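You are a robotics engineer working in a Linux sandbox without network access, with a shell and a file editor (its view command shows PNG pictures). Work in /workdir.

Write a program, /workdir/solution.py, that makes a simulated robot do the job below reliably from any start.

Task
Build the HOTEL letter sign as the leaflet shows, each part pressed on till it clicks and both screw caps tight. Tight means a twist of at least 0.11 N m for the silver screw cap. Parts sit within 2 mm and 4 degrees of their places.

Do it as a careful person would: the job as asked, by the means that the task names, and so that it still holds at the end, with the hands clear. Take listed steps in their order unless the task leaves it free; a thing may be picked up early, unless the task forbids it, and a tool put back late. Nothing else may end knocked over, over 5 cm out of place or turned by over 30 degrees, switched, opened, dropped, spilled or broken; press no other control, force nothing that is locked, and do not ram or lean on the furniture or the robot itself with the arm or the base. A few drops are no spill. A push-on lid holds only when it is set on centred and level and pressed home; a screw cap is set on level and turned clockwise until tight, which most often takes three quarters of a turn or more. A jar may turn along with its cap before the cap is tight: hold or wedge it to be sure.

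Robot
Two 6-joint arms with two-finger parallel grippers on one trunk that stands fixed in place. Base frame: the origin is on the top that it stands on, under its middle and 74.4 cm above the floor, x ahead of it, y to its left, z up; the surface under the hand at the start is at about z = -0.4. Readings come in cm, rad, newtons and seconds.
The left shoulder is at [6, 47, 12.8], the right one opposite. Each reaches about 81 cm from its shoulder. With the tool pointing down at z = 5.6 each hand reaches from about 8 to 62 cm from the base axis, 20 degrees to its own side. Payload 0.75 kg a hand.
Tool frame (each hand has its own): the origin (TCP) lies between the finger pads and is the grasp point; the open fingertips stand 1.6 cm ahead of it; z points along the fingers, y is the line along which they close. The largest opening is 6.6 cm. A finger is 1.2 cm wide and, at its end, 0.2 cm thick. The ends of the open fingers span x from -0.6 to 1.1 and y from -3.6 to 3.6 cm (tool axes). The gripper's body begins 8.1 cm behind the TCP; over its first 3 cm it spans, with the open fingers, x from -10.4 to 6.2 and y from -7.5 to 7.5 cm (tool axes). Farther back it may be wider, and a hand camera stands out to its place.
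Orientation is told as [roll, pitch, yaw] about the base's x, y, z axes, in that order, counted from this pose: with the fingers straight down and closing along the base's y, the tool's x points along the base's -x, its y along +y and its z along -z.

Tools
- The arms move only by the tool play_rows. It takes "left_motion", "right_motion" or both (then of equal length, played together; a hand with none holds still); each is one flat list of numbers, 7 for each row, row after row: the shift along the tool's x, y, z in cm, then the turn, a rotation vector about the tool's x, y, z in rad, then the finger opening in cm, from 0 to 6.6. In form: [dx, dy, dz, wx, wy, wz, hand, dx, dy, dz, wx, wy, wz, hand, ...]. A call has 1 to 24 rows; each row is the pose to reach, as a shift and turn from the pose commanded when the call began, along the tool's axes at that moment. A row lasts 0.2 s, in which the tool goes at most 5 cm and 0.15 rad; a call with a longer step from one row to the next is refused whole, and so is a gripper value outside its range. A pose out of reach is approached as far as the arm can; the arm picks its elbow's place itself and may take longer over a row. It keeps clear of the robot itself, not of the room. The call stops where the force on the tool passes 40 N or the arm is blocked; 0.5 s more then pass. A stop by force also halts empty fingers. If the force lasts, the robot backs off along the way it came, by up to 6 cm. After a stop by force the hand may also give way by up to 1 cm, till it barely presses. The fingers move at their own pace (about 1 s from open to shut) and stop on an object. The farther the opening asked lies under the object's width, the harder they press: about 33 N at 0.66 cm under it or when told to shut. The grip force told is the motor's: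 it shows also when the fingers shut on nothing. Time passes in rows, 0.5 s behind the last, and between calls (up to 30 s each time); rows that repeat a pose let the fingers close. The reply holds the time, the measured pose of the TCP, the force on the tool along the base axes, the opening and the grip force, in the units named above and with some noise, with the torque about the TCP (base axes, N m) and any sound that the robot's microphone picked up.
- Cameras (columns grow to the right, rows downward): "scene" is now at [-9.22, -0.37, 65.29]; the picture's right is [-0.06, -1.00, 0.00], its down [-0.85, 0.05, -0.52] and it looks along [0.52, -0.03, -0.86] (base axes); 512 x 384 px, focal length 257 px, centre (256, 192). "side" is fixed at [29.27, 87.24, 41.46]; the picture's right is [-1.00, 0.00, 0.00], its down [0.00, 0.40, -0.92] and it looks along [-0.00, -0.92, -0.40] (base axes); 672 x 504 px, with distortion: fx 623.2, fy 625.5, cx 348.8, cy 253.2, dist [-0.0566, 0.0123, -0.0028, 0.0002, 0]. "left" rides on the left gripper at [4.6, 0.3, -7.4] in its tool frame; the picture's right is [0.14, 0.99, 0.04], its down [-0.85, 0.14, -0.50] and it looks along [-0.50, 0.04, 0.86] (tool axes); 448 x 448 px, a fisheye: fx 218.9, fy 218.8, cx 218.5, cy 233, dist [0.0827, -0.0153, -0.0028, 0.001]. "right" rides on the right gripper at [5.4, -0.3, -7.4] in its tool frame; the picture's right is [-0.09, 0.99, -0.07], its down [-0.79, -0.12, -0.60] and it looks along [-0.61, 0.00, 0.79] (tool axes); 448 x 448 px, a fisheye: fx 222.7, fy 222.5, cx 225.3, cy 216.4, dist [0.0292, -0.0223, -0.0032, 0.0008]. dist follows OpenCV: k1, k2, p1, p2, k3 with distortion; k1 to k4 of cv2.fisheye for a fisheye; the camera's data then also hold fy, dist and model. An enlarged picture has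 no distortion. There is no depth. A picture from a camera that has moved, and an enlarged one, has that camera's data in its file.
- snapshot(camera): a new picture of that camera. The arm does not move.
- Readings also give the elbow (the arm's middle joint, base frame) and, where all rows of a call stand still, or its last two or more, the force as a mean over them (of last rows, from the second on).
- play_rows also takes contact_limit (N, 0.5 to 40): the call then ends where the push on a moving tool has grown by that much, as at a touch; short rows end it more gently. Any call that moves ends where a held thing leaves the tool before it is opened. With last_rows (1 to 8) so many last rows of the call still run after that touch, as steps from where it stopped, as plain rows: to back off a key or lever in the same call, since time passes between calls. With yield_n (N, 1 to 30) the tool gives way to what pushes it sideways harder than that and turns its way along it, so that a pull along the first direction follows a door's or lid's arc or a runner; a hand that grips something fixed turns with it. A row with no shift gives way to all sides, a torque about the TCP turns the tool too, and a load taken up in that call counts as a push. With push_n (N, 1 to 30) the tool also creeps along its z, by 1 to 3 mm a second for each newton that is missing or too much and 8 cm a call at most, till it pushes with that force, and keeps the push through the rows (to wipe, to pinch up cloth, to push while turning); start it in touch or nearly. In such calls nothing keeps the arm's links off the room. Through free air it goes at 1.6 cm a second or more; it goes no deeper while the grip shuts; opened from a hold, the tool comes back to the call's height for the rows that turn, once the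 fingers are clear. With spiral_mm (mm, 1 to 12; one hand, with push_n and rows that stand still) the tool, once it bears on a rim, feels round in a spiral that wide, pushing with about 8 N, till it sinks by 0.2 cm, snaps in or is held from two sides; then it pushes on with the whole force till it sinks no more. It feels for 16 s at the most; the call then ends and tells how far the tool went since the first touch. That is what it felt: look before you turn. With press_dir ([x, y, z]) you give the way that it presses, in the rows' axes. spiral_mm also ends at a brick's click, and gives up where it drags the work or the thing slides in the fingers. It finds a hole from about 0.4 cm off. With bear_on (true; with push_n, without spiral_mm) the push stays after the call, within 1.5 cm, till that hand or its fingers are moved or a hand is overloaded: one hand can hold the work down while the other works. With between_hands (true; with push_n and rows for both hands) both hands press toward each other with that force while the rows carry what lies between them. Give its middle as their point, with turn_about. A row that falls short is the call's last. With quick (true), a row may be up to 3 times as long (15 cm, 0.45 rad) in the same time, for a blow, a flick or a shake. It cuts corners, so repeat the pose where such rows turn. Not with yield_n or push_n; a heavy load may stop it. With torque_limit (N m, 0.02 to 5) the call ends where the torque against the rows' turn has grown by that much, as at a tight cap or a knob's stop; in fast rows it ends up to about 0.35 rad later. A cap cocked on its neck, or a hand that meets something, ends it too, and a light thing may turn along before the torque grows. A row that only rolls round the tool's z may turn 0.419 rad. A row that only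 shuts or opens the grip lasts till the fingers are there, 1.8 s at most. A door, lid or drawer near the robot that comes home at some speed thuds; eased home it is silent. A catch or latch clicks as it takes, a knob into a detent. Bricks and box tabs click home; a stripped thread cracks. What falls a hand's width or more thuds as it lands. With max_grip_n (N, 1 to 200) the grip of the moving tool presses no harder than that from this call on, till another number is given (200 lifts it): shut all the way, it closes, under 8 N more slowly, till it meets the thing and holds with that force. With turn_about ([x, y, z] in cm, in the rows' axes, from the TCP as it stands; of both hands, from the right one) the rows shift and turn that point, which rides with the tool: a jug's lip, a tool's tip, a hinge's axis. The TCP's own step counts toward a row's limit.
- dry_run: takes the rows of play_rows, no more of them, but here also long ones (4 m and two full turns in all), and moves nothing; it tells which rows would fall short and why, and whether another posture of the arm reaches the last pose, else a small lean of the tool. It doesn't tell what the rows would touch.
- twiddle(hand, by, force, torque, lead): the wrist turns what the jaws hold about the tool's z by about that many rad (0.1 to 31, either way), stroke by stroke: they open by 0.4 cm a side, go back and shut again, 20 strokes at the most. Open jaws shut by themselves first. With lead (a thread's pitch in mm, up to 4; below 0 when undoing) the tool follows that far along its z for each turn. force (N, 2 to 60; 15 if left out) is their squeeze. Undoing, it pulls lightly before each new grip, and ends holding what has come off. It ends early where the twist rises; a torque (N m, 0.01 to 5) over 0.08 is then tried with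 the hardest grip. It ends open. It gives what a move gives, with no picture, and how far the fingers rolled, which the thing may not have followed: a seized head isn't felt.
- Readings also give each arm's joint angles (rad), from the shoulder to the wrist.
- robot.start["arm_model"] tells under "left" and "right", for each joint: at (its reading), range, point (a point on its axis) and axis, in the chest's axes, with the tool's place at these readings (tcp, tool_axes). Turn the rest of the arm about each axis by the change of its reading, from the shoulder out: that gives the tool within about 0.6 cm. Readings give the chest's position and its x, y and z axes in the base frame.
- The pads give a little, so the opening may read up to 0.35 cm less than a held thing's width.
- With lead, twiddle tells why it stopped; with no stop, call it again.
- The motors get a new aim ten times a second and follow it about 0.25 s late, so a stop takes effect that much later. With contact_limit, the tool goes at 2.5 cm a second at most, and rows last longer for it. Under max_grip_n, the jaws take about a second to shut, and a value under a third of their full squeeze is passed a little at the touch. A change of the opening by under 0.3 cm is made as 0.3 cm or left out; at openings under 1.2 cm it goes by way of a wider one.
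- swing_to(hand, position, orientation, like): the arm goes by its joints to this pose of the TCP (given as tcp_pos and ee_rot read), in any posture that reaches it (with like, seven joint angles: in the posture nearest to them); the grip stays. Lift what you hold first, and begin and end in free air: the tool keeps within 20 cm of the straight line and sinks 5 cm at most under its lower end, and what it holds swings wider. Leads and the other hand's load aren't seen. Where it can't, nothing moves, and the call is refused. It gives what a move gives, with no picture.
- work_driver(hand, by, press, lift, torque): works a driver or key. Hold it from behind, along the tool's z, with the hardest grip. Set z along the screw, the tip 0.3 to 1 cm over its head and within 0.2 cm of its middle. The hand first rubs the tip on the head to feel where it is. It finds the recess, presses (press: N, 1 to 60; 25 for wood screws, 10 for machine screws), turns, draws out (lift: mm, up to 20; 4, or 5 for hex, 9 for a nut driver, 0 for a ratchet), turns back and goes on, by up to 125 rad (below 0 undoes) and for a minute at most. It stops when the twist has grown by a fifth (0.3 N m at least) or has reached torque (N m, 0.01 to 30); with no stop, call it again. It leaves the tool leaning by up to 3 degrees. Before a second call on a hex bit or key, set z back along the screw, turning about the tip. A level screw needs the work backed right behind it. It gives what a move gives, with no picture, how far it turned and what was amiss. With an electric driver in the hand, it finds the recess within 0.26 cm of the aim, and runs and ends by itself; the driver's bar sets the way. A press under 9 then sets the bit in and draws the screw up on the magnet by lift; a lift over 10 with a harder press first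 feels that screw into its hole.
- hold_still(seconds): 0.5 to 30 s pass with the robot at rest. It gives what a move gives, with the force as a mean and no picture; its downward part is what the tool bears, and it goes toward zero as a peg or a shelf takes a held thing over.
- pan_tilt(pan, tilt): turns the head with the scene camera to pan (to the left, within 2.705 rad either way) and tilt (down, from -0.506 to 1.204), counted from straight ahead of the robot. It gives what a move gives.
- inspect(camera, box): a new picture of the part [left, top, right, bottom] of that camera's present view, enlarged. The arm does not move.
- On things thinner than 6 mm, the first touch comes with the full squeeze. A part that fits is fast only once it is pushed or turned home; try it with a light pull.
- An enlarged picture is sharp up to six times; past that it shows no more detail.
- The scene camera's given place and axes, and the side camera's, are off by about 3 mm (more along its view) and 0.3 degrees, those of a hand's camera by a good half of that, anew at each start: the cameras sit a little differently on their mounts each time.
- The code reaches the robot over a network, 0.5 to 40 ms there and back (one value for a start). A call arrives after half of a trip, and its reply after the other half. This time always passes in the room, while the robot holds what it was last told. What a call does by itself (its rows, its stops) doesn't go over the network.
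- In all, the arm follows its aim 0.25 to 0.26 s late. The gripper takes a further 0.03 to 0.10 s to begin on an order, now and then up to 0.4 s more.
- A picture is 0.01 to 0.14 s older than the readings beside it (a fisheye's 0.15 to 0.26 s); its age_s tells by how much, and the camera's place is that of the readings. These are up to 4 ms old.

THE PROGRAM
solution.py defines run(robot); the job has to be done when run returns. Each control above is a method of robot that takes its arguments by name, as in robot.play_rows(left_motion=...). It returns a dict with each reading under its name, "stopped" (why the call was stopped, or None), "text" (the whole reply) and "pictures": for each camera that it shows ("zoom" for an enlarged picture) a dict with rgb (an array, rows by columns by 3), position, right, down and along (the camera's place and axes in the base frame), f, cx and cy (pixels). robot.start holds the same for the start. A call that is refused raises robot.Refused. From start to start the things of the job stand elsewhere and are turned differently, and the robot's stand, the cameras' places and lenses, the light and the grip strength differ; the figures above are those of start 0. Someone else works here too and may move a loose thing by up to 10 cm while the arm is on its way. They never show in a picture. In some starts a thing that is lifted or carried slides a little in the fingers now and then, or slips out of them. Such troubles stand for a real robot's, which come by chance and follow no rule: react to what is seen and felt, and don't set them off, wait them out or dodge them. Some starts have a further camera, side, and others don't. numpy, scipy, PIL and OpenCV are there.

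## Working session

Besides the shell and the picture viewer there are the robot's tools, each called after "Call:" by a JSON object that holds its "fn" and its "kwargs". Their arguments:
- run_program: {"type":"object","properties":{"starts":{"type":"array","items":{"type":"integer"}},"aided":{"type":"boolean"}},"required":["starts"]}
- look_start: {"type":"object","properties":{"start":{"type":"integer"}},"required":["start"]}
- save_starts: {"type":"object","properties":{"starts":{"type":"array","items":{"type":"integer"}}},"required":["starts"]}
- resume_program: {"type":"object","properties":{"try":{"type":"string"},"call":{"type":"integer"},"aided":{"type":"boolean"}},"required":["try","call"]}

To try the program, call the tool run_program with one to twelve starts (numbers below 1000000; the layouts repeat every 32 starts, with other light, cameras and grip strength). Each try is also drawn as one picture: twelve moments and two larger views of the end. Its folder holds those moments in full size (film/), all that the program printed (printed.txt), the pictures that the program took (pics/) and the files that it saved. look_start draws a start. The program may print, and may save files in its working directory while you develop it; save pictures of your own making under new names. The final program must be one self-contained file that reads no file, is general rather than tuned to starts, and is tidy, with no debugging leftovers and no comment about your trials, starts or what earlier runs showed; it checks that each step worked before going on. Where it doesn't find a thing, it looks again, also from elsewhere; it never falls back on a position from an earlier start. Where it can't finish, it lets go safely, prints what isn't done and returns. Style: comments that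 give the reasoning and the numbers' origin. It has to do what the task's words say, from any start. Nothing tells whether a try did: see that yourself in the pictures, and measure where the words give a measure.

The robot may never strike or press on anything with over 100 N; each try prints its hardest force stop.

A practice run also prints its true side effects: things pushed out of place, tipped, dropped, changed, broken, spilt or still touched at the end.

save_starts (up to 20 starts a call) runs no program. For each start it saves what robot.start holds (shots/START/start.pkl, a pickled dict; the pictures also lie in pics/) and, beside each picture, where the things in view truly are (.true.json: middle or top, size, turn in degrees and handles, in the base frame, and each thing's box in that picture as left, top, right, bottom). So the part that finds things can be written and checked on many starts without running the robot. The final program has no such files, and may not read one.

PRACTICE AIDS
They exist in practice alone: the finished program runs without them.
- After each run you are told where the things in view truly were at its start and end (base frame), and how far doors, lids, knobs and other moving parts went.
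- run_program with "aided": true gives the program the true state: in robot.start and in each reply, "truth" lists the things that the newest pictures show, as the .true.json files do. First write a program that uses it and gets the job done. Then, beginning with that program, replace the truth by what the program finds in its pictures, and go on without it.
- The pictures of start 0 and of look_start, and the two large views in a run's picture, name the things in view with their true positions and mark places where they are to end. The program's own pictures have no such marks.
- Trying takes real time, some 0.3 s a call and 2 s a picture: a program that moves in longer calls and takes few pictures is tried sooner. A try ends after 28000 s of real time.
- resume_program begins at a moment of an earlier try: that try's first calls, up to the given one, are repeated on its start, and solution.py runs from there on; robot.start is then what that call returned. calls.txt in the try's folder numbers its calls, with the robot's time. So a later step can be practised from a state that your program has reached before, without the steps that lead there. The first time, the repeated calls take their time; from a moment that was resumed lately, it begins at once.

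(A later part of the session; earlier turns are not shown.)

```bash
cd /workdir && cat src/e_arm.py src/h_plan.py
```

```text
# A finger's cross-sections (x0, x1, inner y, outer y, z) in the tool's frame,
# y counted from half the opening; measured in the hand and side cameras'
# pictures. The fingers meet at their tips only.
FINGER = [(-0.15, 0.85, 0.0, 0.1, 1.55), (-0.7, 1.15, 0.15, 0.78, 0.05),
          (-1.82, 1.75, 0.46, 2.15, -3.0), (-2.4, 2.5, 0.6, 2.7, -4.6), (-2.4, 2.6, 0.6, 2.7, -8.1)]
TIP = np.array([0.35, 0.0, 1.55])                  # midway between the fingertips
WIDEST = 6.6
# Each joint sticks until its aim is about this far away (measured in small steps).
DEAD_BAND = np.array([0.008, 0.02, -0.02, 0.008, 0.008, 0.012])
STIFFNESS = np.array([3440, 21200, 18200, 800, 2960, 800])  # N cm/rad, measured by pressing


def finger_corners(opening, side):
    """The corners of one finger's cross-sections, inner ones first."""
    return np.array([[(x, side * (opening / 2 + y), z) for y in (y0, y1) for x in (x0, x1)]
                     for x0, x1, y0, y1, z in FINGER])


def hand_points(opening):
    """Points on the last 4.5 cm of the fingers, and coarser ones on the rest of the hand."""
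    ends, rest = [], []
    for side in (-1, 1):
        corners = finger_corners(opening, side)
        rings = np.hstack([corners, (corners[:, ::2] + corners[:, 1::2]) / 2])
        ends += [*np.linspace(rings[0], rings[1], 5)[:-1], *np.linspace(rings[1], rings[2], 5)]
        rest += list(corners[3:])
    # The body, as the task gives it, and the camera's housing.
    outline = np.array(rectangle(-2.1, 0, 8.3, 7.5))
    outline = np.linspace(outline, np.roll(outline, 1, 0), 9)[1:].reshape(-1, 2)
    rest += [np.insert(outline, 2, -8.1, 1), np.insert(outline[::2], 2, -14, 1),
             np.linspace((7.2, -2.4, -6.1), (7.2, 2.4, -6.1), 3)]
    return np.vstack(ends), np.vstack(rest)


def backed(T, distance):
    return T @ pose((0, 0, -distance))


class Mishap(Exception):
    """Things are not as expected: time to let go, look over the bench and try anew."""


class Arm:
    """Moves one arm, and knows where its tool truly is."""

    def __init__(self, robot, name):
        self.robot, self.name = robot, name
        start = robot.start
        self.chain = Chain(start["arm_model"][name], np.array(start["chest position"]))
        # Drawn in like this, it hides nothing from the scene camera.
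        self.rest = pose(self.chain.shoulder + (19, 0, 13), DOWN)
        self.calibrated, self.clicks, self.pops = False, 0, 0
        self.note(robot.hold_still(seconds=0.5))
        self.aim, self.opening = self.q, min(self.width, WIDEST)
        mount = inv(self.chain.tool(self.q)) @ self.snapshot().T
        self.calibration = Calibration(self.chain, mount, np.array(start["pictures"]["scene"]["position"]))

    def note(self, reply):
        self.reply = reply
        self.q = self.chain.angles(read_pose(reply, self.name))
        self.width = reply[self.name + "_gripper_width"]
        heard = str(reply.get("heard"))
        self.clicks += heard.count("snap") + heard.count("click")
        self.pops += heard.count("pop")
        return reply

    @property
    def T(self):
        return self.calibration.poses(self.q)[0]

    def snapshot(self):
        return View(self.robot.snapshot(camera=self.name)["pictures"][self.name])

    def find_mount(self):
        """Corrects the camera's place on the hand by the outline of the open fingers."""
        view = self.snapshot()
        view.T = self.calibration.mount
        lines = []
        for side in (-1, 1):
            tip, _, root = finger_corners(self.width, side)[:3]
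            lines += [(tip[0], root[0], 20), (tip[3], root[3], 20), (tip[0], tip[1], 6)]
        points = np.vstack([a + np.linspace(0.12, 0.8, n)[:, None] * (b - a) for a, b, n in lines])
        tangents = np.vstack([[unit(b - a)] * n for a, b, n in lines])
        fit = match(view, np.eye(4), points, tangents, spread(0.2, 1e-4))
        if fit.score > 0.5:
            self.calibration.mount = inv(fit.T) @ view.T
        return fit.score > 0.5

    def picture(self):
        """A picture of the hand camera, without the fingers and the lens's black corners."""
        view = self.snapshot()
        view.T = self.calibration.mount
        view.usable[:] = 0
        cv2.circle(view.usable, np.int32(view.centre), int(1.2 * view.f[0]), 1, -1)
        for side in (-1, 1):
            corners = finger_corners(self.width, side)
            for a, b in zip(corners, corners[1:]):
                slices = view.project(np.linspace(a, b, 5))
                for pair in zip(slices, slices[1:]):
                    cv2.fillConvexPoly(view.usable, cv2.convexHull(np.int32(np.vstack(pair).round())), 0)
        view.usable = cv2.erode(view.usable, np.ones((7, 7)), borderValue=0)
        view.T = self.calibration.poses(self.q)[1]
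        return view

    def look(self, landmarks, others=()):
        """Takes a picture and finds the camera's pose from the things in it."""
        view = self.picture()
        view.T, covariance = self.calibration.expect(self.q)
        expected, origin = view.T, pose(view.T[:3, 3])
        T = origin
        for first in (True, False):
            points, tangents = visible_edges(view, landmarks, others)
            view.T, points = expected, points - origin[:3, 3]
            fit = (match(view, T, points, tangents, 2 * covariance) if first else
                   refine([(view, points, tangents)], T, origin, np.linalg.inv(2 * covariance), (3, 2, 2)))
            T = fit.T
            view.T = origin @ inv(T) @ expected
        view.fit, view.surprise = fit, gap(expected, view.T)
        if fit.score > 0.5:
            self.calibration.learn(self.q, view.T, fit.information / 2)
        else:
            view.T = expected
        return view

    def aim_for(self, q):
        """The aim that makes up for gravity's sag (fitted to the readings)."""
        upper, fore = np.sin(q[1]), np.sin(q[1] + q[2])
        return q - np.array([0, 0.016 * upper + 0.011 * fore, 0.0087 * fore, 0, 0, 0])

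    def swing(self, q):
        """Goes to an absolute pose, after which the robot's aim is known exactly."""
        T = self.chain.tool(self.aim_for(q))
        self.note(self.robot.swing_to(hand=self.name, position=T[:3, 3].tolist(),
                                      orientation=list(map(float, roll_pitch_yaw(T)))))
        self.aim = self.aim_for(q)

    def play(self, aims, opening=None, step=4.5, **options):
        """Plays rows through these joint aims, with more between them where a step (cm) is too long."""
        self.opening = self.opening if opening is None else float(np.clip(opening, 0, WIDEST))
        path = []
        for a, b in zip([self.aim, *aims], aims):
            for n in itertools.count(int(abs(b - a).max() / 0.145) + 1):
                tools = [self.chain.tool(q) for q in np.linspace(a, b, n + 1)]
                sizes = norm(np.reshape(list(map(gap, tools, tools[1:])), (n, 2, 3)))
                if (sizes < (step, 0.145)).all():
                    break
            path += list(np.linspace(a, b, n + 1)[1:])
        for chunk in np.array_split(path, (len(path) + 23) // 24):
            back = inv(self.chain.tool(self.aim))
            rows = [np.r_[gap(pose(), back @ self.chain.tool(aim)), self.opening] for aim in chunk]
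            reply = self.note(self.robot.play_rows(**{self.name + "_motion": np.ravel(rows).tolist()},
                                                   **options))
            if reply["stopped"] or "out of reach" in reply["text"]:
                self.aim = self.q                  # as the robot has it after a stop
                raise Mishap(reply["stopped"] or "out of reach")
            self.aim = chunk[-1]

    def go(self, poses, opening=None, step=2.0):
        aims = [self.aim_for(self.calibration.angles(T)) for T in poses]
        # The last row stands still: the hand camera's pictures are 0.25 s old.
        self.play(aims + aims[-1:], opening, step)

    def travel(self, goal, relief, load=(), opening=None):
        """Goes to a pose over all that is in the way; no higher than that, in case the load slips."""
        points = np.vstack([*hand_points(self.width), *hand_points(opening or self.width), *load])
        start = self.T
        for height in min(start[2, 3], goal[2, 3]) + np.arange(0, 25, 1.5):
            ends = [raised(T, max(0, height - T[2, 3])) for T in (start, goal)]
            path = np.linspace(*map(self.calibration.angles, ends), 40)
            poses = np.array([self.calibration.poses(q)[0] for q in path])
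            room = relief.headroom(apply(poses, points), 1.25)
            if room.min() > 1.6:
                break
        self.go([T for T, end in zip(ends, (start, goal)) if T[2, 3] > end[2, 3]] + [goal], opening, 4.0)

    def settle(self, T, within, tries, opening=None):
        """Brings the tool to T. The aim swings through the joints' dead band and
        dies down, which leaves them near its middle; what remains is taken off the aim."""
        q = self.calibration.angles(T)
        aim = self.aim_for(q)
        fading = np.array([1.5, -1.3, 1.1, -0.9, 0.7, -0.5, 0])[:, None]
        for attempt in range(tries):
            self.play([*np.linspace(self.aim, aim, 2 if attempt else 4)[1:], *(aim + fading * DEAD_BAND)],
                      opening)
            if norm(gap(self.T, T) * [1, 1, 0.5, 3, 3, 6]) < within:
                break
            aim = aim + (q - self.q) / (attempt + 1.5)

    def tip_rates(self, q):
        return self.chain.jacobian(q, apply(self.chain.tool(q), TIP))

    def lower(self, distance, force):
        """Lowers onto something by the shoulder alone: the other joints stay stuck,
        so nothing drifts sideways."""
        lever = -self.tip_rates(self.q)[2, 1]
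        aim = self.aim.copy()
        aim[1] = self.aim_for(self.q)[1] + DEAD_BAND[1] + distance / lever + force * lever / STIFFNESS[1]
        self.play([*np.linspace(self.aim, aim, 7)[1:], aim])

    def push(self, forces, aim):
        """Plays rows that add these forces (N) at the fingertips to what the aim brings."""
        rates = self.tip_rates(self.q)[:3]
        self.play([aim + force @ rates / STIFFNESS for force in forces])


# --------------------------------------------------------------------------
# Planning grasps. A part that no single grasp brings to its seat, because it
# lies on its side or on the other arm's half, is set down and taken anew.
# --------------------------------------------------------------------------

SLACK = 0.8                                        # how much wider than the part the fingers open
REGRASP_COST = 2.5                                 # on the scale of Grasps.costs
EARLY_RELEASE = 0.35                               # a brick let go this far from upright rights itself


def seats_of(bench, kind, i):
    """Where the i-th part of a kind belongs on the plate: all poses that look alike."""
    s, x = SIZE, (i - 2) * SIZE["pitch"]
    place = dict(module=(slot_x(i), s["row_y"], s["module_z"] / 2 - s["slot_z"]),
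                 block=(x, s["row_y"], s["block_z"] / 2),
                 face=(x, s["row_y"], s["block_z"] + s["face_z"] / 2),
                 bar=(0, s["groove_y"], s["bar_z"] / 2 - s["groove_z"]),
                 cap=((2 * i - 1) * s["stud_x"], s["stud_y"], s["cap_z"] / 2))[kind]
    ways = 12 if kind == "cap" else 1 if kind in ("block", "face") and LETTERS[i] in "TEL" else 2
    seats = [bench.plate.T @ flat(*np.multiply(place, bench.scale), 2 * np.pi * k / ways)
             for k in range(ways)]
    if kind == "bar":
        return [rolled(T @ flat(0, 0, 0, np.pi / 2), k) for T in seats for k in (0, 2)]
    return seats


def pinches(kind, letter):
    """Pairs of faces to grip: the middle's x and y, the direction between them, their distance."""
    s, (X, Y, Z) = SIZE, np.eye(3)
    if kind == "cap":
        return [(0, 0, X, 2 * s["cap_r"]), (0, 0, Y, 2 * s["cap_r"]),
                (0, 0, unit(X + Y), 2 * s["cap_r"]), (0, 0, unit(X - Y), 2 * s["cap_r"])]
    if kind == "module":
        return ([(0, 0, Y, 2 * s["module_y"]), (0, 0, Z, s["module_z"])]
                + [(0, y, X, 2 * s["module_x"]) for y in (-1.1, 0, 1.1)])
    if kind == "bar":
        # Too long to be taken by its ends, it is gripped askew to be rolled over.
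        return [(0, y, way, width) for y in (-5, -2.5, 0, 2.5, 5) for way, width in
                [(X, 2 * s["bar_x"])] + [(unit(Z + k * X), s["bar_z"] * np.hypot(1, k))
                                         for k in (-0.38, 0, 0.38)]]
    stem, beam, wide = s["stem"], s["beam"], 2 * s["letter_x"]
    x, y = (wide - stem) / 2, s["letter_y"] - beam / 2
    return dict(
        H=[(0, k, X, wide) for k in (-y, 0, y)] + [(j, k, X, stem) for j in (-x, x) for k in (-2.5, 2.5)]
        + [(0, 0, Y, beam)],
        O=[(0, k, X, wide) for k in (-1.6, 0, 1.6)] + [(j, 0, X, stem) for j in (-x, x)]
        + [(0, k, Y, beam) for k in (-y, y)],
        T=[(0, 0, X, stem), (0, -2.5, X, stem), (0, y, X, wide), (-2.2, y, Y, beam), (2.2, y, Y, beam)],
        E=[((s["e_beam"] - wide / 2) / 2, 0, X, s["e_beam"] + wide / 2), (0, y, X, wide), (0, -y, X, wide)]
        + [(0.7, k, Y, beam) for k in (-y, 0, y)],
        L=[(-x, -0.4, X, stem), (-x, 2.5, X, stem), (0, -y, X, wide), (0.7, -y, Y, beam)])[letter]


@functools.lru_cache(None)
class Grasps:
    """All ways to hold a shape: each pinch, from all round its closing axis, at two depths."""

    # How far the fingertips reach past the part's middle. They have to stay
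    # some 3 mm above what the part lies on or sinks into.
    DEPTHS = dict(module=(-0.1, -0.28), block=(0.1, -0.45), face=(0.15, 0.0), bar=(0.0, -0.2),
                  cap=(0.1, -0.2))

    def __init__(self, shape, kind, letter, scale):
        rows = []
        for x, y, way, width in pinches(kind, letter):
            middle, width = scale * np.array([x, y, 0]), scale * width
            ends, rest = hand_points(width + SLACK)
            first = -UP if way[2] == 0 else np.cross(way, (0, 1, 0))
            for angle, closing, (shallow, depth) in itertools.product(
                    np.radians(np.arange(0, 360, 10)), (way, -way), enumerate(self.DEPTHS[kind])):
                ahead = apply(pose(turn=angle * way), first)
                G = pose(middle + depth * ahead, np.c_[np.cross(closing, ahead), closing, ahead]) @ pose(-TIP)
                room = shape.distance(apply(G, ends)).min()
                if room > 0.1 and shape.distance(apply(G, rest)).min() > 1:
                    rows.append((G, width, norm(middle), 0.3 * shallow + ramp(room, 0.3, 0.1),
                                 apply(G, ends), apply(G, rest)))
        self.poses, self.widths, self.offsets, self.flaws, self.ends, self.rest = map(np.array, zip(*rows))

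    def costs(self, T, relief, arms, seating=False):
        """How awkward each arm and grasp is with the part at T; infinite if impossible."""
        tools = T @ self.poses
        lean = np.arccos(np.clip(-tools[:, 2, 2], -1, 1))
        costs, some = np.full((len(arms), len(tools)), np.inf), lean < 1.2
        for cost, arm in zip(costs, arms):
            cost[some] = arm.chain.strain(tools[some])
        some = np.isfinite(costs).any(0)
        ends, rest = apply(T, self.ends[some]), apply(T, self.rest[some])
        blocked = (relief.headroom(ends, 0.125) < 0.2) | (relief.headroom(rest, 1.25) < 0.8)
        costs[:, some] += (np.where(blocked, np.inf, 0) + 0.6 * (relief.headroom(ends, 0.375) < 0.2)
                           + ramp(relief.headroom(rest, 2.5), 2.5, 0.5))
        if seating:
            # A leaning hand is pushed aside as it bears down; a part held off its middle tips.
            costs += 30 * lean ** 2 + 0.45 * self.offsets
        return costs + self.flaws + 1.5 * lean ** 2 + 0.15 * self.offsets


def stable_turns(shape):
    """The ways a shape can stand, each with its height as a multiple of its footing."""
    for side in SIDES:
        corners = apply(side, shape.corners)
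        foot = corners[corners[:, 2] < corners[:, 2].min() + 0.01]
        footing = min(foot[:, :2].max(0).min(), -foot[:, :2].min(0).max())
        if -foot[0, 2] < 9 * footing:
            yield side, -foot[0, 2] / footing


def free_places(part, relief, level):
    """Poses on flat, free ground, mostly between the arms, with a cost for tall ones."""
    rng, places = np.random.default_rng(0), []
    ways = list(stable_turns(part.shape))
    for side, tallness in ways[:1] if tilt_of(part.T) < 0.7 else ways:
        half = abs(apply(side, part.shape.corners)).max(0)
        patch = np.mgrid[-1:1:12j, -1:1:12j, 0:1].reshape(3, -1).T * (half + 0.6)
        found = []
        for x, y, yaw in rng.uniform((8, -1, -np.pi), (50, 1, np.pi), (3000, 3)):
            T = flat(x, 10 * y + 25 * y ** 5, 0, yaw)
            heights = relief.under(apply(T, patch))
            if np.ptp(heights) < 0.05 and heights[0] < level + 1.5:
                found.append((raised(T, heights[0] + half[2]) @ side, 8 * ramp(tallness, 1.5, 3)))
                if len(found) == (200 if tilt_of(part.T) < 0.7 else 70):
                    break
        places += found
    return places


Move = collections.namedtuple("Move", "part arm grasp width target last")


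def pressing_pose(arm, part, seat, scale):
    """The upright hand with its fingertips on top of a seated part: strain, pose, opening."""
    apart = 2 * SIZE["letter_x"] - SIZE["stem"]
    x, y, opening = dict(H=(0, 0, apart), O=(0, 0, apart), E=(-0.4, 0, apart - 0.8),
                         L=(0.2 - apart / 2, -0.4, 0)).get(part.letter, (0, 0, 0))
    top = seat @ rolled(pose(), 2 * (seat[2, 2] < 0)) @ pose((x * scale, y * scale, part.shape.half[2]))
    poses = np.array([top @ pose(turn=spun("z", yaw) @ DOWN) @ pose(-TIP) for yaw in (-np.pi / 2, np.pi / 2)])
    strain = arm.chain.strain(poses)
    return strain.min(), poses[strain.argmin()], opening * scale


def seating_costs(bench, arms, part, seats, relief):
    """For each seat pose, arm and grasp. The arm has to be able to press there, too."""
    grasps = Grasps(part.shape, part.kind, part.letter, bench.scale)
    strain = [[2 * pressing_pose(arm, part, seats[0], bench.scale)[0]] for arm in arms]
    return np.array([grasps.costs(T, relief, arms, True) for T in seats]) + strain


def direct_cost(bench, arms, part, seats):
    grasps, relief = Grasps(part.shape, part.kind, part.letter, bench.scale), bench.relief(part)
    return (grasps.costs(part.T, relief, arms) + seating_costs(bench, arms, part, seats, relief)).min()


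def plan(bench, arms, part, seats):
    """The first move on a part's cheapest way to its seat or, with none, out of the way."""
    grasps, relief = Grasps(part.shape, part.kind, part.letter, bench.scale), bench.relief(part)
    take = grasps.costs(part.T, relief, arms)
    if seats:
        targets, onward = list(seats), seating_costs(bench, arms, part, seats, relief)
    else:
        targets = [T for T, tall in free_places(part, relief, bench.level) if not tall
                   and bench.plate.distance(T[:3, 3]) > 4 and norm((T - part.T)[:3, 3]) > 8]
        onward = np.reshape([grasps.costs(T, relief, arms) for T in targets], (-1, *take.shape))
    if not targets:
        return None
    if seats and (take + onward).min() > REGRASP_COST:
        puts, retakes = [], []
        for T, extra in free_places(part, relief, bench.level):
            retake = grasps.costs(T, relief, arms)
            rolls = part.kind in ("module", "bar") and abs(T[2, 2]) > 0.9 > abs(part.T[2, 2]) + 0.2
            for angle in (0, -EARLY_RELEASE, EARLY_RELEASE) if rolls else (0,):
                early = T @ pose(turn=(0, angle, 0))
                targets.append(raised(early, 0.25 * bool(angle) - relief.headroom(apply(early, part.shape.corners))))
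                puts.append(grasps.costs(targets[-1], relief, arms) + 0.4 if angle else retake)
                retakes.append(retake + extra + REGRASP_COST)
        finish = onward
        for _ in range(3 if puts else 0):
            rest = (np.array(retakes) + onward.min(0)).min((1, 2), keepdims=True)
            onward = np.vstack([finish, puts + rest])
    total = take + onward
    k, a, g = np.unravel_index(total.argmin(), total.shape)
    if np.isfinite(total[k, a, g]):
        plan.cost = total[k, a, g]
        return Move(part, arms[a], grasps.poses[g], grasps.widths[g], targets[k], k < len(seats))
    return None
```

```bash
cd /workdir && cat src/i_job.py; cat x/hooks.py x/r1.py x/r2.py; cat ed.py build.py lg crop
```

```text
# --------------------------------------------------------------------------
# The job
# --------------------------------------------------------------------------

# The leaflet's steps: the kind of part, how many, and how far above its seat
# it first touches (the depth of slot or groove, the height of module, peg or stud).
STEPS = dict(module=(5, 0.46), block=(5, 0.9), face=(5, 0.5), bar=(1, 0.46), cap=(2, 0.86))


class Builder:
    def __init__(self, robot):
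        self.robot = robot
        self.arms = [Arm(robot, "left"), Arm(robot, "right")]
        self.arm = None                            # the arm at work; the other one rests
        self.held = self.hold = self.grip = None   # the part in hand, its pose there, its width
        self.fitted = {(kind, i): None for kind in STEPS for i in range(STEPS[kind][0])}
        for arm in self.arms:
            arm.swing(arm.chain.angles(arm.rest))
        view = panorama(robot)
        self.bench, self.camera = Bench(view, *find_plate(view)), view.T
        self.bench.search(view, KIT)

    def use(self, arm):
        """Puts the working arm to rest and takes another, or none."""
        if self.arm and self.arm is not arm:
            self.arm.travel(self.arm.rest, self.bench.relief(), opening=WIDEST)
        self.arm = arm
        if arm and not arm.calibrated:
            self.calibrate()

    def calibrate(self):
        """Looks at the sign from several poses, first from a height that no error can bridge."""
        arm, bench = self.arm, self.bench
        shoulder = arm.chain.shoulder
        way = (apply(bench.plate.T, (-15 * np.sign(shoulder[1]), 0, 0)) - shoulder) * [1, 1, 0]
        x, y, _ = shoulder + unit(way) * np.clip(norm(way), 32, 48)
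        for dx, height, yaw, lean in ((0, 20, 0, 0), (4, 15, 0.9, 0.1), (9, 11, -0.7, -0.2)):
            turn = spun("y", lean) @ spun("z", yaw * -np.sign(shoulder[1])) @ DOWN
            arm.go([pose((x + dx, y, bench.level + height), turn)], WIDEST, 4.0)
            if not arm.calibrated:
                arm.calibrated = arm.find_mount()
            arm.look(bench.things())

    def survey(self):
        self.use(None)
        view = panorama(self.robot)
        view.T = self.camera
        self.bench.review(view)
        self.bench.search(view, KIT)

    def look_at(self, part):
        return self.arm.look(self.bench.things(part) + [self.bench.mat], [part])

    def take(self, move):
        """Picks a part up, unless a closer look calls for another plan."""
        self.use(move.arm)
        arm, bench, part = move.arm, self.bench, move.part
        # The first look is from above, whatever the grasp: a grazing view misjudges distance.
        upright = gap(part.T @ move.grasp, part.T @ move.grasp)
        axis = np.cross((part.T @ move.grasp)[:3, 2], -UP)
        upright[3:] = unit(axis) * max(0, np.arcsin(norm(axis)) - 0.35)
        arm.travel(backed(moved(part.T, upright) @ move.grasp, 4.5), bench.relief(), opening=WIDEST)
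        found, score = bench.find_again(self.look_at(part), part)
        if score < least_score(part) - 0.1:
            raise Mishap("the part isn't where it was")
        change = gap(part.T, found.T)
        part.T, part.leds = found.T, found.leds
        if norm(change[:3]) > 0.5 or norm(change[3:]) > 0.2:
            return False
        arm.settle(backed(part.T @ move.grasp, 2), 0.25, 2, move.width + SLACK)
        self.fit = fit = fit_body(self.look_at(part), part, bench.things(part),
                                  spread((0.12, 0.12, 0.03), (0.005, 0.005, 0.03)))
        if fit.score < least_score(part) - 0.2:
            raise Mishap("the part has just been moved")
        part.T = fit.T
        arm.settle(part.T @ move.grasp, 0.13, 3)
        arm.play([arm.aim], 0)
        # The pads give by about 1 mm.
        if abs(arm.width + 0.1 - move.width) > 0.25:
            raise Mishap("the fingers didn't get the part")
        self.held, self.hold, self.grip = part, inv(arm.T) @ part.T, arm.width
        # Closing has centred and aligned it.
        slide = gap(inv(move.grasp), self.hold) * [1, 0, 1, 0, 1, 0]
        self.hold = moved(inv(move.grasp), slide)
        return True

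    def carry(self, T):
        """Brings the held part to a pose."""
        load = [apply(self.hold, self.held.shape.points[::4])]
        self.arm.travel(T @ inv(self.hold), self.bench.relief(self.held), load)
        self.check_hold()

    def check_hold(self):
        """Looks where the hand is, and how the part sits in it."""
        arm, bench, part = self.arm, self.bench, self.held
        if arm.width < self.grip - 0.5:
            raise Mishap("the part has slipped out")
        part.T = arm.T @ self.hold
        near_sign = bench.plate.distance(part.T[:3, 3]) < 7
        view = arm.look(bench.sign() if near_sign else bench.things(part) + [bench.mat], bench.loose)
        view.T = inv(arm.T) @ arm.calibration.poses(arm.q)[1]
        # Between the fingers it can slide along the tool's x and z, and turn about y.
        fits = []
        for slack in (1, 3):
            fits.append(fit_body(view, part.at(self.hold), [], spread(
                (0.15 * slack, 0.05, 0.15 * slack), (0.03, 0.05 * slack, 0.02))))
            if fits[-1].score > 0.85:
                break
        self.fit = fit = fits[-1] if fits[-1].score > fits[0].score + 0.1 else fits[0]
        if fit.score < 0.4:
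            raise Mishap("the part doesn't sit in the fingers as it should")
        self.hold, part.T = fit.T, arm.T @ fit.T

    def release(self):
        arm = self.arm
        self.held = None
        arm.play([arm.aim] * 2, arm.width + SLACK + 0.1)
        arm.go([backed(arm.T, 3.5)])

    def set_down(self, T):
        arm, part = self.arm, self.held
        self.carry(raised(T, 2))
        if norm(gap(T, levelled(T))) > 0.1:
            arm.settle(T @ inv(self.hold), 0.12, 3)
            part.leds = np.array([0.2, 0, 0, 0])
        else:
            arm.settle(raised(T, 0.3) @ inv(self.hold), 0.3, 1)
            arm.lower(0.3, 0)
        part.T = levelled(arm.T @ self.hold)
        part.T = raised(part.T, -self.bench.relief(part).headroom(part.points()))
        self.release()

    def height_over(self, seat):
        return (inv(seat) @ self.arm.T @ self.hold)[2, 3]

    def insert(self, seat):
        """Sets the held part on its seat so that it sinks in. The play is only 0.3 mm."""
        arm, part = self.arm, self.held
        entry = STEPS[part.kind][1] * self.bench.scale
        self.carry(raised(seat, entry + 2))
        for _ in range(4):
            arm.settle(raised(seat, entry + 0.45) @ inv(self.hold), 0.2, 2)
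            self.check_hold()
            arm.settle(raised(seat, entry + 0.15) @ inv(self.hold), 0.1, 3)
            arm.lower(self.height_over(seat) - entry + 0.3, 2)
            # On the rim, it is stirred round with a growing force until it drops in.
            # Not so a block: 3 N sideways lever the module under it out of its slot.
            if self.height_over(seat) > entry - 0.22 and part.kind != "block":
                arm.push([(1 + 0.13 * i) * np.array([np.cos(1.3 * i), np.sin(1.3 * i), 0])
                          for i in range(18)] + [0 * UP] * 2, arm.aim)
            if self.height_over(seat) < entry - 0.2:
                part.T = seat
                return
        raise Mishap("the part doesn't go in")

    def stands_out(self, part):
        """How far the highest corner of an inserted part is above its seat."""
        view = self.arm.look(self.bench.sign(), self.bench.loose)
        self.fit = fit = fit_body(view, part, self.bench.sign(), spread((0.1, 0.1, 0.2), 0.03))
        off = (part.at(fit.T).points() - part.points())
        if fit.score < 0.6 or norm(off[:, :2]).max() > 0.35:
            raise Mishap("the part isn't in its seat")
        return off[:, 2].mean()

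    def press_home(self, part):
        """Presses on an inserted part with the fingertips, harder and harder until it clicks.

        Pressing from the grip would do worse: the fingers slide from about 22 N
        on, and they twist the part, which levers out the one beneath.
        """
        arm = min(self.arms, key=lambda arm: pressing_pose(arm, part, part.T, self.bench.scale)[0]
                  + (arm is not self.arm))
        self.use(arm)
        _, tool, opening = pressing_pose(arm, part, part.T, self.bench.scale)
        arm.travel(raised(tool, 2.6), self.bench.relief(), opening=opening)
        high = self.stands_out(part)
        if high > STEPS[part.kind][1] - 0.1:
            raise Mishap("the part rests on the rim")
        arm.settle(raised(tool, high + 0.35), 0.2, 2)
        arm.lower(0.35 + max(0, high - 0.15), 3)
        aim, force = arm.aim_for(arm.q), 3
        # Catches take up to 25 N, friction in the joints some more; at 40 N the robot stops.
        for goal in (18, 24, 29, 33, 36):
            if not arm.clicks and norm(arm.reply[arm.name + "_contact_force"]) < 34.5:
                arm.push(-np.outer(np.r_[np.linspace(force, goal, 4)[1:], goal], UP), aim)
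                force = goal
        arm.push(-np.outer(np.linspace(force, 0, 4)[1:], UP), aim)
        arm.go([raised(tool, 2.6)])
        return self.stands_out(part)

    def screw_on(self, seat):
        pass

    def recover(self):
        arm = self.arm
        if arm:
            if self.held and arm.width > 0.5:
                arm.go([raised(arm.T, 2)])
                arm.swing(arm.q)
                self.set_down(self.place_nearby())
            else:
                self.release()
                arm.swing(arm.q)
        self.survey()

    def place_nearby(self):
        part, relief = self.held, self.bench.relief(self.held)
        places = np.array([T for T, _ in free_places(part, relief, self.bench.level)])
        tools = places @ inv(self.hold)
        room = relief.headroom(apply(tools, np.vstack(hand_points(self.grip + SLACK))), 1.25)
        cost = (self.arm.chain.strain(tools) + np.where(room > 0.1, 0, np.inf) + 5 * tools[:, 2, 2]
                + 0.05 * norm(places[:, :3, 3] - part.T[:3, 3]))
        return places[cost.argmin()]

    def choose(self, kind, todo):
        """The next part and seat, from the pairing that needs the fewest regrasps."""
        bench = self.bench
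        parts = [part for part in bench.loose if part.kind == kind]
        costs = np.full((len(parts), len(todo)), 100.0)
        for (j, part), (k, i) in itertools.product(enumerate(parts), enumerate(todo)):
            if part.letter in ("", LETTERS[i]):
                costs[j, k] = min(4, direct_cost(bench, self.arms, part, seats_of(bench, kind, i)))
        j, k = min(zip(*linear_sum_assignment(costs)), key=lambda pair: costs[pair])
        return parts[j], todo[k]

    def advance(self):
        """Does the next thing that the first open step needs."""
        bench = self.bench
        kind = next(kind for kind, i in self.fitted if not self.fitted[kind, i])
        part, i = self.choose(kind, [i for k, i in self.fitted if k == kind and not self.fitted[k, i]])
        seats = seats_of(bench, kind, i)
        move = plan(bench, self.arms, part, seats)
        if not self.take(move):
            return
        if not move.last:
            return self.set_down(move.target)
        self.arm.clicks = self.arm.pops = 0
        self.insert(move.target)
        if kind == "cap":
            self.screw_on(part)
        else:
            self.release()
            self.press_home(part)
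            if not self.arm.clicks:
                raise Mishap("no click")
        self.fitted[kind, i] = part
        bench.loose.remove(part)
        bench.seated.append(part)


import time, pickle, traceback
np.set_printoptions(precision=2,suppress=True,linewidth=200)
LOG=open('log.txt','w'); ST=dict(t=0,n=0,mis=0,w=time.time())
def log(*a): print('%4d'%ST['t'],*a,file=LOG,flush=True)
def dump(view,bodies,name):
    k=2 if view.rgb.shape[0]<500 else 1
    im=cv2.resize(view.rgb*(.7+.3*view.usable[...,None]),None,fx=k,fy=k,interpolation=cv2.INTER_CUBIC).clip(0,255).astype('u1')
    for u in (view.project(visible_edges(view,bodies,spacing=5)[0])+.5)*k-.5:
        if 0<=u[0]<im.shape[1]-1 and 0<=u[1]<im.shape[0]-1: im[int(u[1]):int(u[1])+2,int(u[0]):int(u[0])+2]=(255,0,0)
    cv2.imwrite('%03d%s.jpg'%(ST['n'],name),im[...,::-1],[1,88])
def hook(cls,name,before=None,after=None):
    f=getattr(cls,name)
    def g(self,*a,**k):
        c=before(self,*a,**k) if before else None
        r=f(self,*a,**k)
        if after: after(self,r,c,*a,**k)
        return r
    setattr(cls,name,g)
def _note(s,r,c,reply):
    ST['t']=reply['t']
    if reply.get('heard') or reply['stopped']: log('   HEARD' ,reply.get('heard'),reply['stopped'],reply[s.name+'_contact_force'])
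hook(Arm,'note',after=_note)
def _look(s,v,c,*a): ST['n']+=1; ST['v']=v; ST['vT']=v.T; ST['l']='#%d look %.2f/%d %s'%(ST['n'],v.fit.score,v.fit.count,v.surprise[:3])
hook(Arm,'look',after=_look)
def _again(s,r,c,view,part):
    if view.fisheye is not None:
        log('  ',ST['l'],'part %.2f'%r[1],gap(part.T,r[0].T),r[0].leds if part.kind=='module' else ''); dump(view,s.things(part)+[r[0],s.mat],'sight')
hook(Bench,'find_again',after=_again)
def _hold(s,r,c):
    log('  ',ST['l'],'hold %.2f/%d'%(s.fit.score,s.fit.count),gap(c,s.hold),'w %.2f'%s.arm.width); v=ST['v']; v.T=s.arm.calibration.poses(s.arm.q)[1]; dump(v,s.bench.things(),'hold')
hook(Builder,'check_hold',lambda s:s.hold,_hold)
LEAN=lambda T:int(round(180-np.degrees(tilt_of(T))))
hook(Builder,'take',lambda s,m:log('MOVE',m.part.kind,m.part.letter,m.arm.name,m.part.T[:3,3],'->',m.target[:3,3],'seat' if m.last else 'stage','lean',LEAN(m.part.T@m.grasp),LEAN(m.target@m.grasp),'w %.2f cost %.1f wall %d'%(m.width,plan.cost,time.time()-ST['w'])),
     lambda s,r,c,m:log('  ',ST['l'],'took',r and round(s.fit.score,2),'w %.2f'%m.arm.width,'miss',gap(m.part.T@m.grasp,m.arm.T)[:3]))
hook(Builder,'insert',lambda s,seat:ST.update(seat=seat,b=s))
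def OFF():
    b=ST.get('b'); return gap(np.eye(4),inv(ST['seat'])@b.arm.T@b.hold) if b and b.held and norm((b.held.T-ST['seat'])[:3,3])<4 else ''
hook(Arm,'lower',lambda s,d,f:OFF(),lambda s,r,c,d,f:log('   lower',c,OFF(),s.reply[s.name+'_contact_force']))
hook(Arm,'push',None,lambda s,r,c,f,a:log('   push %d'%norm(np.array(f))[-1],OFF(),apply(s.T,TIP),s.reply[s.name+'_contact_force']))
hook(Builder,'stands_out',None,lambda s,r,c,p:(log('  ',ST['l'],'STANDS %.2f'%s.fit.score,gap(np.eye(4),inv(p.T)@s.fit.T)),dump(ST['v'],s.bench.things(),'seated')))
hook(Builder,'calibrate',None,lambda s,r,c:log('calibrated',s.arm.name,s.arm.calibrated,ST['l']))
def _search(s,r,c,view,keys):
    if len(keys)==len(KIT): ST['n']+=1; log('#%d SURVEY missing'%ST['n'],s.missing(),'scale %.3f'%s.scale,s.plate.T[:3,3]); dump(view,s.things(),'survey')
hook(Bench,'search',None,_search)
def drive(b,until=lambda b:all(b.fitted.values()),most=4):
    while not until(b):
        try: b.advance()
        except Mishap as m:
            log('MISHAP',m); ST['mis']+=1; dump(ST['v'],b.bench.things(),'mishap')
            if ST['mis']>most: return
            b.recover()

def run(robot):
    try:
        b=Builder(robot)
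        drive(b,lambda b:b.fitted['bar',0])
        b.survey()
    except Exception: log(traceback.format_exc())

def screw_on(self,part):
    arm=self.arm; seat=part.T
    def rep(tag): r=arm.reply; log(tag,OFF(),'q5 %.3f aim %.3f'%(arm.q[5],arm.aim[5]),r[arm.name+'_contact_force'],r[arm.name+'_ft_torque'],arm.width,*[l for l in r['text'].split('\n') if not l.startswith(('left','right','chest','head','t:'))])
    rep('in')
    for i in range(4):
        arm.note(self.robot.twiddle(hand=arm.name,by=3,force=15,torque=0.14,lead=1)); rep('tw')
        if 'stop' in arm.reply['text'] and 'twist' in arm.reply['text']: break
    arm.aim=arm.q; self.release(); arm.swing(arm.q); log(self.stands_out(part))
Builder.screw_on=screw_on
def run(robot):
    try:
        b=Builder(robot); b.fitted={k:None for k in b.fitted if k[0] in('bar','cap')}
        drive(b,most=2)
        b.survey()
    except Exception: log(traceback.format_exc())
def sub(f,a,b):
    f=[x for x in __import__('glob').glob('/workdir/src/*.py') if x.split('/')[-1][0]==f][0] if len(f)==1 else f
    s=open(f).read(); assert s.count(a)==1,(f,s.count(a),a); open(f,'w').write(s.replace(a,b))
def span(f,a,z,b):
    f=[x for x in __import__('glob').glob('/workdir/src/*.py') if x.split('/')[-1][0]==f][0] if len(f)==1 else f
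    s=open(f).read(); assert s.count(a)==1,(f,s.count(a),a); i=s.index(a); j=s.index(z,i+1) if z else len(s); open(f,'w').write(s[:i]+b+s[j:])
#!/usr/bin/env python3
"""build.py [letters] [extra.py]: concatenates src/*.py (and a dev extra) into solution.py"""
import sys,glob,os
a=sys.argv[1:]; letters=[x for x in a if not x.endswith('.py')]
fs=[f for f in sorted(glob.glob('/workdir/src/*.py')) if not letters or os.path.basename(f)[0] in letters[0]]+[x for x in a if x.endswith('.py')]
s=''.join(open(f).read() for f in fs); compile(s,'solution.py','exec'); open('/workdir/solution.py','w').write(s); print(len(s.splitlines()),'lines')
#!/bin/bash
# lg RUN_PATTERN [grep pattern]: compact log
cat /workdir/runs/$1/log.txt | grep -E "${2:-.}" | sed -E 's/([0-9])\.([] ])/\1\2/g; s/ +/ /g; s/([[ -])0\./\1./g; s/\[ /[/g; s/ \]/]/g; s/,//g'
#!/usr/bin/env python3
# crop RUN n n n ... : montage of the middles of dumped hand views
import sys,glob,cv2,numpy as np
sys.path.insert(0,'/workdir'); from mont import mont
ims=[]
for a in sys.argv[1:]:
    if '_' in a: d=a; continue
    f=glob.glob('/workdir/runs/%s/%03d*.jpg'%(d,int(a)))[0]; im=cv2.imread(f)[...,::-1]
    im=np.ascontiguousarray(im[170:630,220:680]); cv2.putText(im,f.split('/')[-1][:-4],(3,16),0,.6,(0,255,0),2); ims.append(im)
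mont(ims,'/workdir/v/a.png',3 if len(ims)<7 else 4,1 if len(ims)<7 else .75)
```

```bash
cd /workdir && cat src/c_fit.py src/d_chain.py
```

```text
# --------------------------------------------------------------------------
# Fitting shapes to the edges in pictures
# --------------------------------------------------------------------------

def hidden(eye, points, bodies):
    """Which points have one of the bodies between them and the eye."""
    out = np.zeros(len(points), bool)
    # The rays end 0.5 mm early, so that a face doesn't hide its own edge.
    ways = unit(points - eye)
    rays = points - eye - 0.05 * ways
    for body in bodies:
        near = np.flatnonzero(norm(np.cross(ways, body.T[:3, 3] - eye)) < body.shape.radius)
        if len(near):
            out[near] |= body.entry(eye, rays[near]) < 1
    return out


def visible_edges(view, bodies, others=(), spacing=3.0):
    """Points and tangents of the bodies' edges that the view can show."""
    eye, points, tangents = view.T[:3, 3], [], []
    for body in bodies:
        shape, R = body.shape, body.T[:3, :3]
        p, t, normals = body.points(), shape.tangents @ R.T, shape.normals @ R.T
        sight = unit(eye - p)
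        front = np.einsum("nfi,ni->nf", normals, sight) > 0
        outline, crease = front[:, 0] != front[:, 1], front.all(1)
        keep = np.select([shape.kinds == OUTER, shape.kinds == SMOOTH],
                         [outline | crease, outline], crease)
        pixels = view.project(p)
        along = view.project(p + t) - pixels
        # Thin the points to the spacing (golden-ratio steps spread them evenly).
        keep &= np.arange(len(p)) * 0.618034 % 1 < norm(along) / spacing
        keep &= view.shows(pixels)
        # The two edges of a face that looks 1 to 3 px wide blur into one
        # between them, so neither is used.
        across = (view.project(p[:, None] + 0.1 * shape.spans @ R.T) - pixels[:, None]) * 10
        width = abs(np.einsum("nfi,ni->nf", across, unit(along)[:, ::-1] * [1, -1]))
        keep &= ~(front & (width > 1) & (width < 3)).any(1) | (shape.kinds >= SMOOTH)
        keep[keep] = ~hidden(eye, p[keep], list(bodies) + list(others))
        if shape.bevel:
            corner = normals.sum(1) * (shape.kinds == OUTER)[:, None]
            side = unit(np.cross(t, sight))
            side *= np.sign((side * corner).sum(1))[:, None]
            p = p + shape.bevel * (np.where(outline[:, None], side, unit(corner)) - corner)
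        points.append(p[keep])
        tangents.append(unit(t[keep]))
    return np.vstack(points), np.vstack(tangents)


def in_picture(view, points, tangents):
    pixels = view.project(points)
    return pixels, unit(view.project(points + 0.01 * tangents) - pixels)


def edge_rates(view, T, points, tangents):
    """As in_picture, and how fast each edge moves sideways as T shifts and turns."""
    pixels, along = in_picture(view, points, tangents)
    shifts = (view.project(points[:, None] + 0.01 * np.eye(3)) - pixels[:, None]) * 100
    rate = np.einsum("nki,ni->nk", shifts, along[:, ::-1] * [1, -1])
    return pixels, along, np.c_[rate, np.cross(points - T[:3, 3], rate)]


def nearest_edges(view, pixels, along, reach):
    """For each point, the offset (px) to the likeliest edge across it, and its strength."""
    across = along[:, ::-1] * [1, -1]
    offsets = np.arange(-reach - 2, reach + 2.1, 0.5)
    spots = (pixels[:, None, None] + offsets[:, None, None] * across[:, None, None]
             + np.array([-1.5, 0, 1.5])[:, None] * along[:, None, None])
    profile = view.sample(spots).mean(2)
    slope = norm(profile[:, 4:] + profile[:, 3:-1] - profile[:, 1:-3] - profile[:, :-4]) / 3
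    before, here, after = slope[:, :-2], slope[:, 1:-1], slope[:, 2:]
    place = offsets[3:-3] + 0.25 * (before - after) / np.minimum(before + after - 2 * here, -1e-6)
    # Edges count by their contrast, so that shade doesn't weaken them.
    contrast = here / (profile.mean((1, 2))[:, None] + 30)
    strength = contrast ** 2 / (contrast ** 2 + 0.06 ** 2) * (here >= before) * (here > after)
    best = (strength * contrast ** 0.3 * np.exp(-(place / reach) ** 2)).argmax(1)
    rows = np.arange(len(best))
    return np.clip(place[rows, best], -reach - 1, reach + 1), strength[rows, best]


class Fit:
    """A pose, its standard errors, and the share and number of edge points that agree."""

    def __init__(self, T, information, score, count):
        self.T, self.score, self.count = T, score, count
        self.information = information
        self.error = np.sqrt(np.diag(np.linalg.inv(information + 1e-6 * np.eye(6))))


def refine(sights, T, prior, stiffness, reaches=(5, 4, 3, 2, 2, 2)):
    """Moves the pose T until its edges lie on those in the pictures.

    sights: (view, points, tangents), the edges given in T's own frame.
    stiffness: the inverse covariance of gap(prior, T).
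    """
    for reach in reaches:
        information, pull, agreement = np.zeros((6, 6)), np.zeros(6), [np.zeros(0)]
        for view, points, tangents in sights:
            if not len(points):
                continue
            pixels, along, rate = edge_rates(view, T, apply(T, points), tangents @ T[:3, :3].T)
            offset, strength = nearest_edges(view, pixels, along, reach)
            strength = strength * view.shows(pixels)
            # A point is taken as good to 1 px: neighbours share most of their error.
            weight = strength / (1 + (offset / (0.55 * reach)) ** 2) ** 2
            information += rate.T @ (rate * weight[:, None])
            pull += rate.T @ (weight * offset)
            agreement.append(np.minimum(1, 1.5 * strength) * np.exp(-(offset / 1.3) ** 4))
        step = np.linalg.solve(information + stiffness, pull + stiffness @ gap(T, prior))
        T = moved(T, step)
    agreement = np.concatenate(agreement)
    return Fit(T, information, agreement.sum() / max(len(agreement), 1), agreement.sum())


def doubled(along):
    x, y = along[..., 0], along[..., 1]
    return np.stack([x * x - y * y, 2 * x * y], -1)


def spread(shift, turn, axes=np.eye(3)):
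    """A pose's covariance from standard deviations (one number, or one for each axis)."""
    root = np.kron(np.eye(2), axes[:3, :3]) * np.r_[np.broadcast_to(shift, 3), np.broadcast_to(turn, 3)]
    return root @ root.T


def match(view, T, points, tangents, covariance, tries=4):
    """Like refine, but first combs through all poses that the covariance allows."""
    prior, starts = T, [T]
    some = np.linspace(0, len(points) - 1, min(len(points), 120)).astype(int)
    arms, t = points[some] @ T[:3, :3].T, tangents[some] @ T[:3, :3].T
    if len(some) >= 6:
        # Find the six independent ways to be off, and how many pixels each makes.
        root = np.linalg.cholesky(covariance)
        rate = edge_rates(view, T, arms + T[:3, 3], t)[2] @ root
        _, pixels, ways = np.linalg.svd(rate / np.sqrt(len(some)), full_matrices=False)
        # Cover 2.5 standard deviations either way at about 2 px.
        count = int(min(np.prod(np.maximum(1, 2.5 * pixels)), 12000))
        if count > 3:
            draws = np.random.default_rng(0).uniform(-2.5, 2.5, (2 * count, 6)) * (pixels > 0.4)
            steps = draws @ ways @ root.T
            scores = np.concatenate([agreements(view, T[:3, 3], arms, t, chunk)
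                                     for chunk in np.array_split(steps, count // 500 + 1)])
            for _ in range(tries):
                best = scores.argmax()
                if scores[best] > 0:
                    starts.append(moved(T, steps[best]))
                scores[norm((draws - draws[best]) * pixels) < 2.5] = -1
    stiffness = np.linalg.inv(covariance)
    fits = [refine([(view, points, tangents)], start, prior, stiffness) for start in starts]
    return max(fits, key=lambda f: f.count - gap(prior, f.T) @ stiffness @ gap(prior, f.T) / 2)


def agreements(view, origin, arms, tangents, steps):
    """How well edges lie along the picture's after each of many small steps."""
    turns = steps[:, None, 3:]
    swing = np.cross(turns, arms)
    points = origin + steps[:, None, :3] + arms + swing + np.cross(turns, swing) / 2
    pixels, along = in_picture(view, points, tangents + np.cross(turns, tangents))
    return (view.sample(pixels, view.field) * doubled(along)).sum(2).mean(1)


def own_edges(view, body, others):
    """A body's visible edges in its own frame."""
    points, tangents = visible_edges(view, [body], others)
    return apply(inv(body.T), points), tangents @ body.T[:3, :3]


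def fit_body(view, body, others, covariance):
    """Fits a body's pose; a second pass takes the edges that show from where it then is."""
    T = match(view, body.T, *own_edges(view, body, others), covariance).T
    return refine([(view, *own_edges(view, body.at(T), others))], T, body.T,
                  np.linalg.inv(covariance), (3, 2, 2))


# --------------------------------------------------------------------------
# The arms
# --------------------------------------------------------------------------

DOWN = np.diag([-1.0, 1.0, -1.0])                  # the tool's axes at roll = pitch = yaw = 0


def spun(axis, angle):
    c, s = np.cos(angle), np.sin(angle)
    if axis == "x":
        return np.array([[1, 0, 0], [0, c, -s], [0, s, c]])
    if axis == "y":
        return np.array([[c, 0, s], [0, 1, 0], [-s, 0, c]])
    return np.array([[c, -s, 0], [s, c, 0], [0, 0, 1]])


class Chain:
    """One arm's kinematics: waist, shoulder, elbow, forearm roll, wrist bend, wrist roll.

    With all angles at zero the arm points straight up, and the joints turn
    about z, y, y, z, y, z. Lengths and ranges come from the robot's model.
    """

    def __init__(self, model, chest):
        points = np.array(model["point"]) + chest
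        tool = pose(np.array(model["tcp"]) + chest, turn_of(np.array(model["tool_axes"]).T))
        self.shoulder = points[1]
        self.links = norm(np.diff([points[1], points[3], points[5], tool[:3, 3]], axis=0))
        real = [0, 1, 3, 4, 5, 6]                  # the model's third joint is a dummy
        q = self.angles(tool)
        signs = np.sign((self.frames(q)[1] * np.array(model["axis"])[real]).sum(1))
        room = np.array(model["range"])[real] - np.array(model["at"])[real, None]
        self.limits = np.sort(q[:, None] + signs[:, None] * room)

    def frames(self, q):
        """The tool's pose, and each joint's axis and place."""
        R, p, axes, places = np.eye(3), self.shoulder, [], []
        lengths = (0, self.links[0], self.links[1], 0, self.links[2], 0)
        for axis, angle, length in zip("zyyzyz", q, lengths):
            R = R @ spun(axis, angle)
            axes.append(R[:, "xyz".index(axis)])
            places.append(p)
            p = p + length * R[:, 2]
        return pose(p, R), np.array(axes), np.array(places)

    def tool(self, q):
        return self.frames(q)[0]

    def jacobian(self, q, point=None):
        T, axes, places = self.frames(q)
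        return np.c_[np.cross(axes, (T[:3, 3] if point is None else point) - places), axes].T

    def leverage(self, q):
        """The lever (cm) that the hand's weight, some 12 cm behind the TCP, has on each joint."""
        T, axes, places = self.frames(q)
        arms = T[:3, 3] - 12 * T[:3, 2] - places
        return axes[:, 1] * arms[:, 0] - axes[:, 0] * arms[:, 1]

    def angles(self, T, least_bend=0.0):
        """The joint angles for a tool pose, or for each of many."""
        upper, fore, hand = self.links
        x, y, z = (T[..., :3, 3] - hand * T[..., :3, 2] - self.shoulder).T
        waist = np.arctan2(y, x)
        elbow = np.arccos(np.clip((x * x + y * y + z * z - upper ** 2 - fore ** 2)
                                  / (2 * upper * fore), -1, np.cos(least_bend)))
        shoulder = (np.arctan2(np.hypot(x, y), z)
                    - np.arctan2(fore * np.sin(elbow), upper + fore * np.cos(elbow)))
        # The rows of the tool's rotation, taken into the forearm's axes.
        a, b, c = (T[..., k, :3].T for k in range(3))
        a, b = a * np.cos(waist) + b * np.sin(waist), b * np.cos(waist) - a * np.sin(waist)
        pitch = shoulder + elbow
        a, c = a * np.cos(pitch) - c * np.sin(pitch), c * np.cos(pitch) + a * np.sin(pitch)
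        return np.array([waist, shoulder, elbow, np.arctan2(b[2], a[2]),
                         np.arccos(np.clip(c[2], -1, 1)), np.arctan2(c[1], -c[0])]).T

    def strain(self, poses):
        """0 for easy poses, up to 1 for a stretched arm or wrist, infinite beyond that."""
        q = self.angles(poses)
        spare = np.minimum(q - self.limits[:, 0], self.limits[:, 1] - q)
        easy = (spare > (0.2, 0.08, 0.2, 1.0, 0.12, 0.3)).all(1) & (q[:, 2] > 0.45) & (q[:, 4] > 0.35)
        return np.where(easy, ramp(q[:, 2], 0.8, 0.45) ** 2 + ramp(q[:, 4], 0.7, 0.35)
                        + 0.04 * abs(q[:, 5]), np.inf)


def read_pose(reply, hand):
    roll, pitch, yaw = reply[hand + "_ee_rot"]
    return pose(reply[hand + "_tcp_pos"],
                spun("z", yaw) @ spun("y", pitch) @ spun("x", roll) @ DOWN)


def roll_pitch_yaw(T):
    R = T[:3, :3] @ DOWN
    return [np.arctan2(R[2, 1], R[2, 2]), -np.arcsin(R[2, 0]), np.arctan2(R[1, 0], R[0, 0])]


class Calibration:
    """Learns from the hand camera where the tool truly is (a Kalman filter).

    The readings are off by several degrees, but in an orderly way: each joint
    has an offset and bends with its load. The rest of the state ties the base
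    to the scene camera's picture of the bench, which is shifted, tilted and
    (as the kit's size is only estimated) scaled about that camera.
    """

    PARTS = dict(offset=[0.035] * 6, bend=[0.02] * 6, shift=[0.6] * 3, tilt=[0.003] * 3,
                 scale=[0.012], tool=[0.1] * 3 + [0.004] * 3, local=[0.08] * 3 + [0.004] * 3)

    def __init__(self, chain, mount, eye):
        self.chain, self.mount, self.eye = chain, mount, eye
        self.deviations = np.concatenate(list(self.PARTS.values()))
        self.state, self.covariance = 0 * self.deviations, np.diag(self.deviations ** 2)
        self.last_q = np.zeros(6)

    def poses(self, q, state=None):
        """The true poses of the tool and of its camera."""
        offset, bend, shift, tilt, scale, tool, local = np.split(
            self.state if state is None else state, (6, 12, 15, 18, 19, 25))
        T = self.chain.tool(q + offset + bend * self.chain.leverage(q) / 40)
        p = T[:3, 3]
        shift = shift + np.cross(tilt, p - self.chain.shoulder) + scale * (p - self.eye)
        T = moved(T, np.r_[shift, tilt] + local) @ pose(tool[:3], tool[3:])
        return T, T @ pose(self.mount[:3, 3] * (1 + scale), self.mount[:3, :3])

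    def angles(self, T):
        """The readings at which the tool is truly at T, or as near as the arm gets."""
        read = T
        for _ in range(5):
            q = self.chain.angles(read, 0.2)
            read = self.chain.tool(q) @ inv(self.poses(q)[0]) @ T
        return np.clip(self.chain.angles(read, 0.2), *(self.chain.limits + (0.04, -0.04)).T)

    def _rates(self, q):
        camera = self.poses(q)[1]
        return np.array([gap(camera, self.poses(q, self.state + step)[1]) / 1e-3
                         for step in 1e-3 * np.eye(len(self.state))]).T

    def expect(self, q):
        """The camera's pose and its covariance. What was learnt locally fades with distance."""
        keep = np.ones(len(self.state))
        keep[-6:] = 0.9 * np.exp(-norm(q - self.last_q) / 0.5)
        self.state, self.last_q = self.state * keep, q
        self.covariance = (self.covariance * np.outer(keep, keep)
                           + np.diag((1 - keep ** 2) * self.deviations ** 2))
        H = self._rates(q)
        return self.poses(q)[1], H @ self.covariance @ H.T

    def learn(self, q, camera, information):
        H, P = self._rates(q), self.covariance
        S = H @ P @ H.T
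        for _ in range(3):
            self.state = self.state + P @ H.T @ np.linalg.solve(S, gap(self.poses(q)[1], camera))
        self.covariance = P - P @ H.T @ np.linalg.solve(np.eye(6) + information @ S, information) @ H @ P
```

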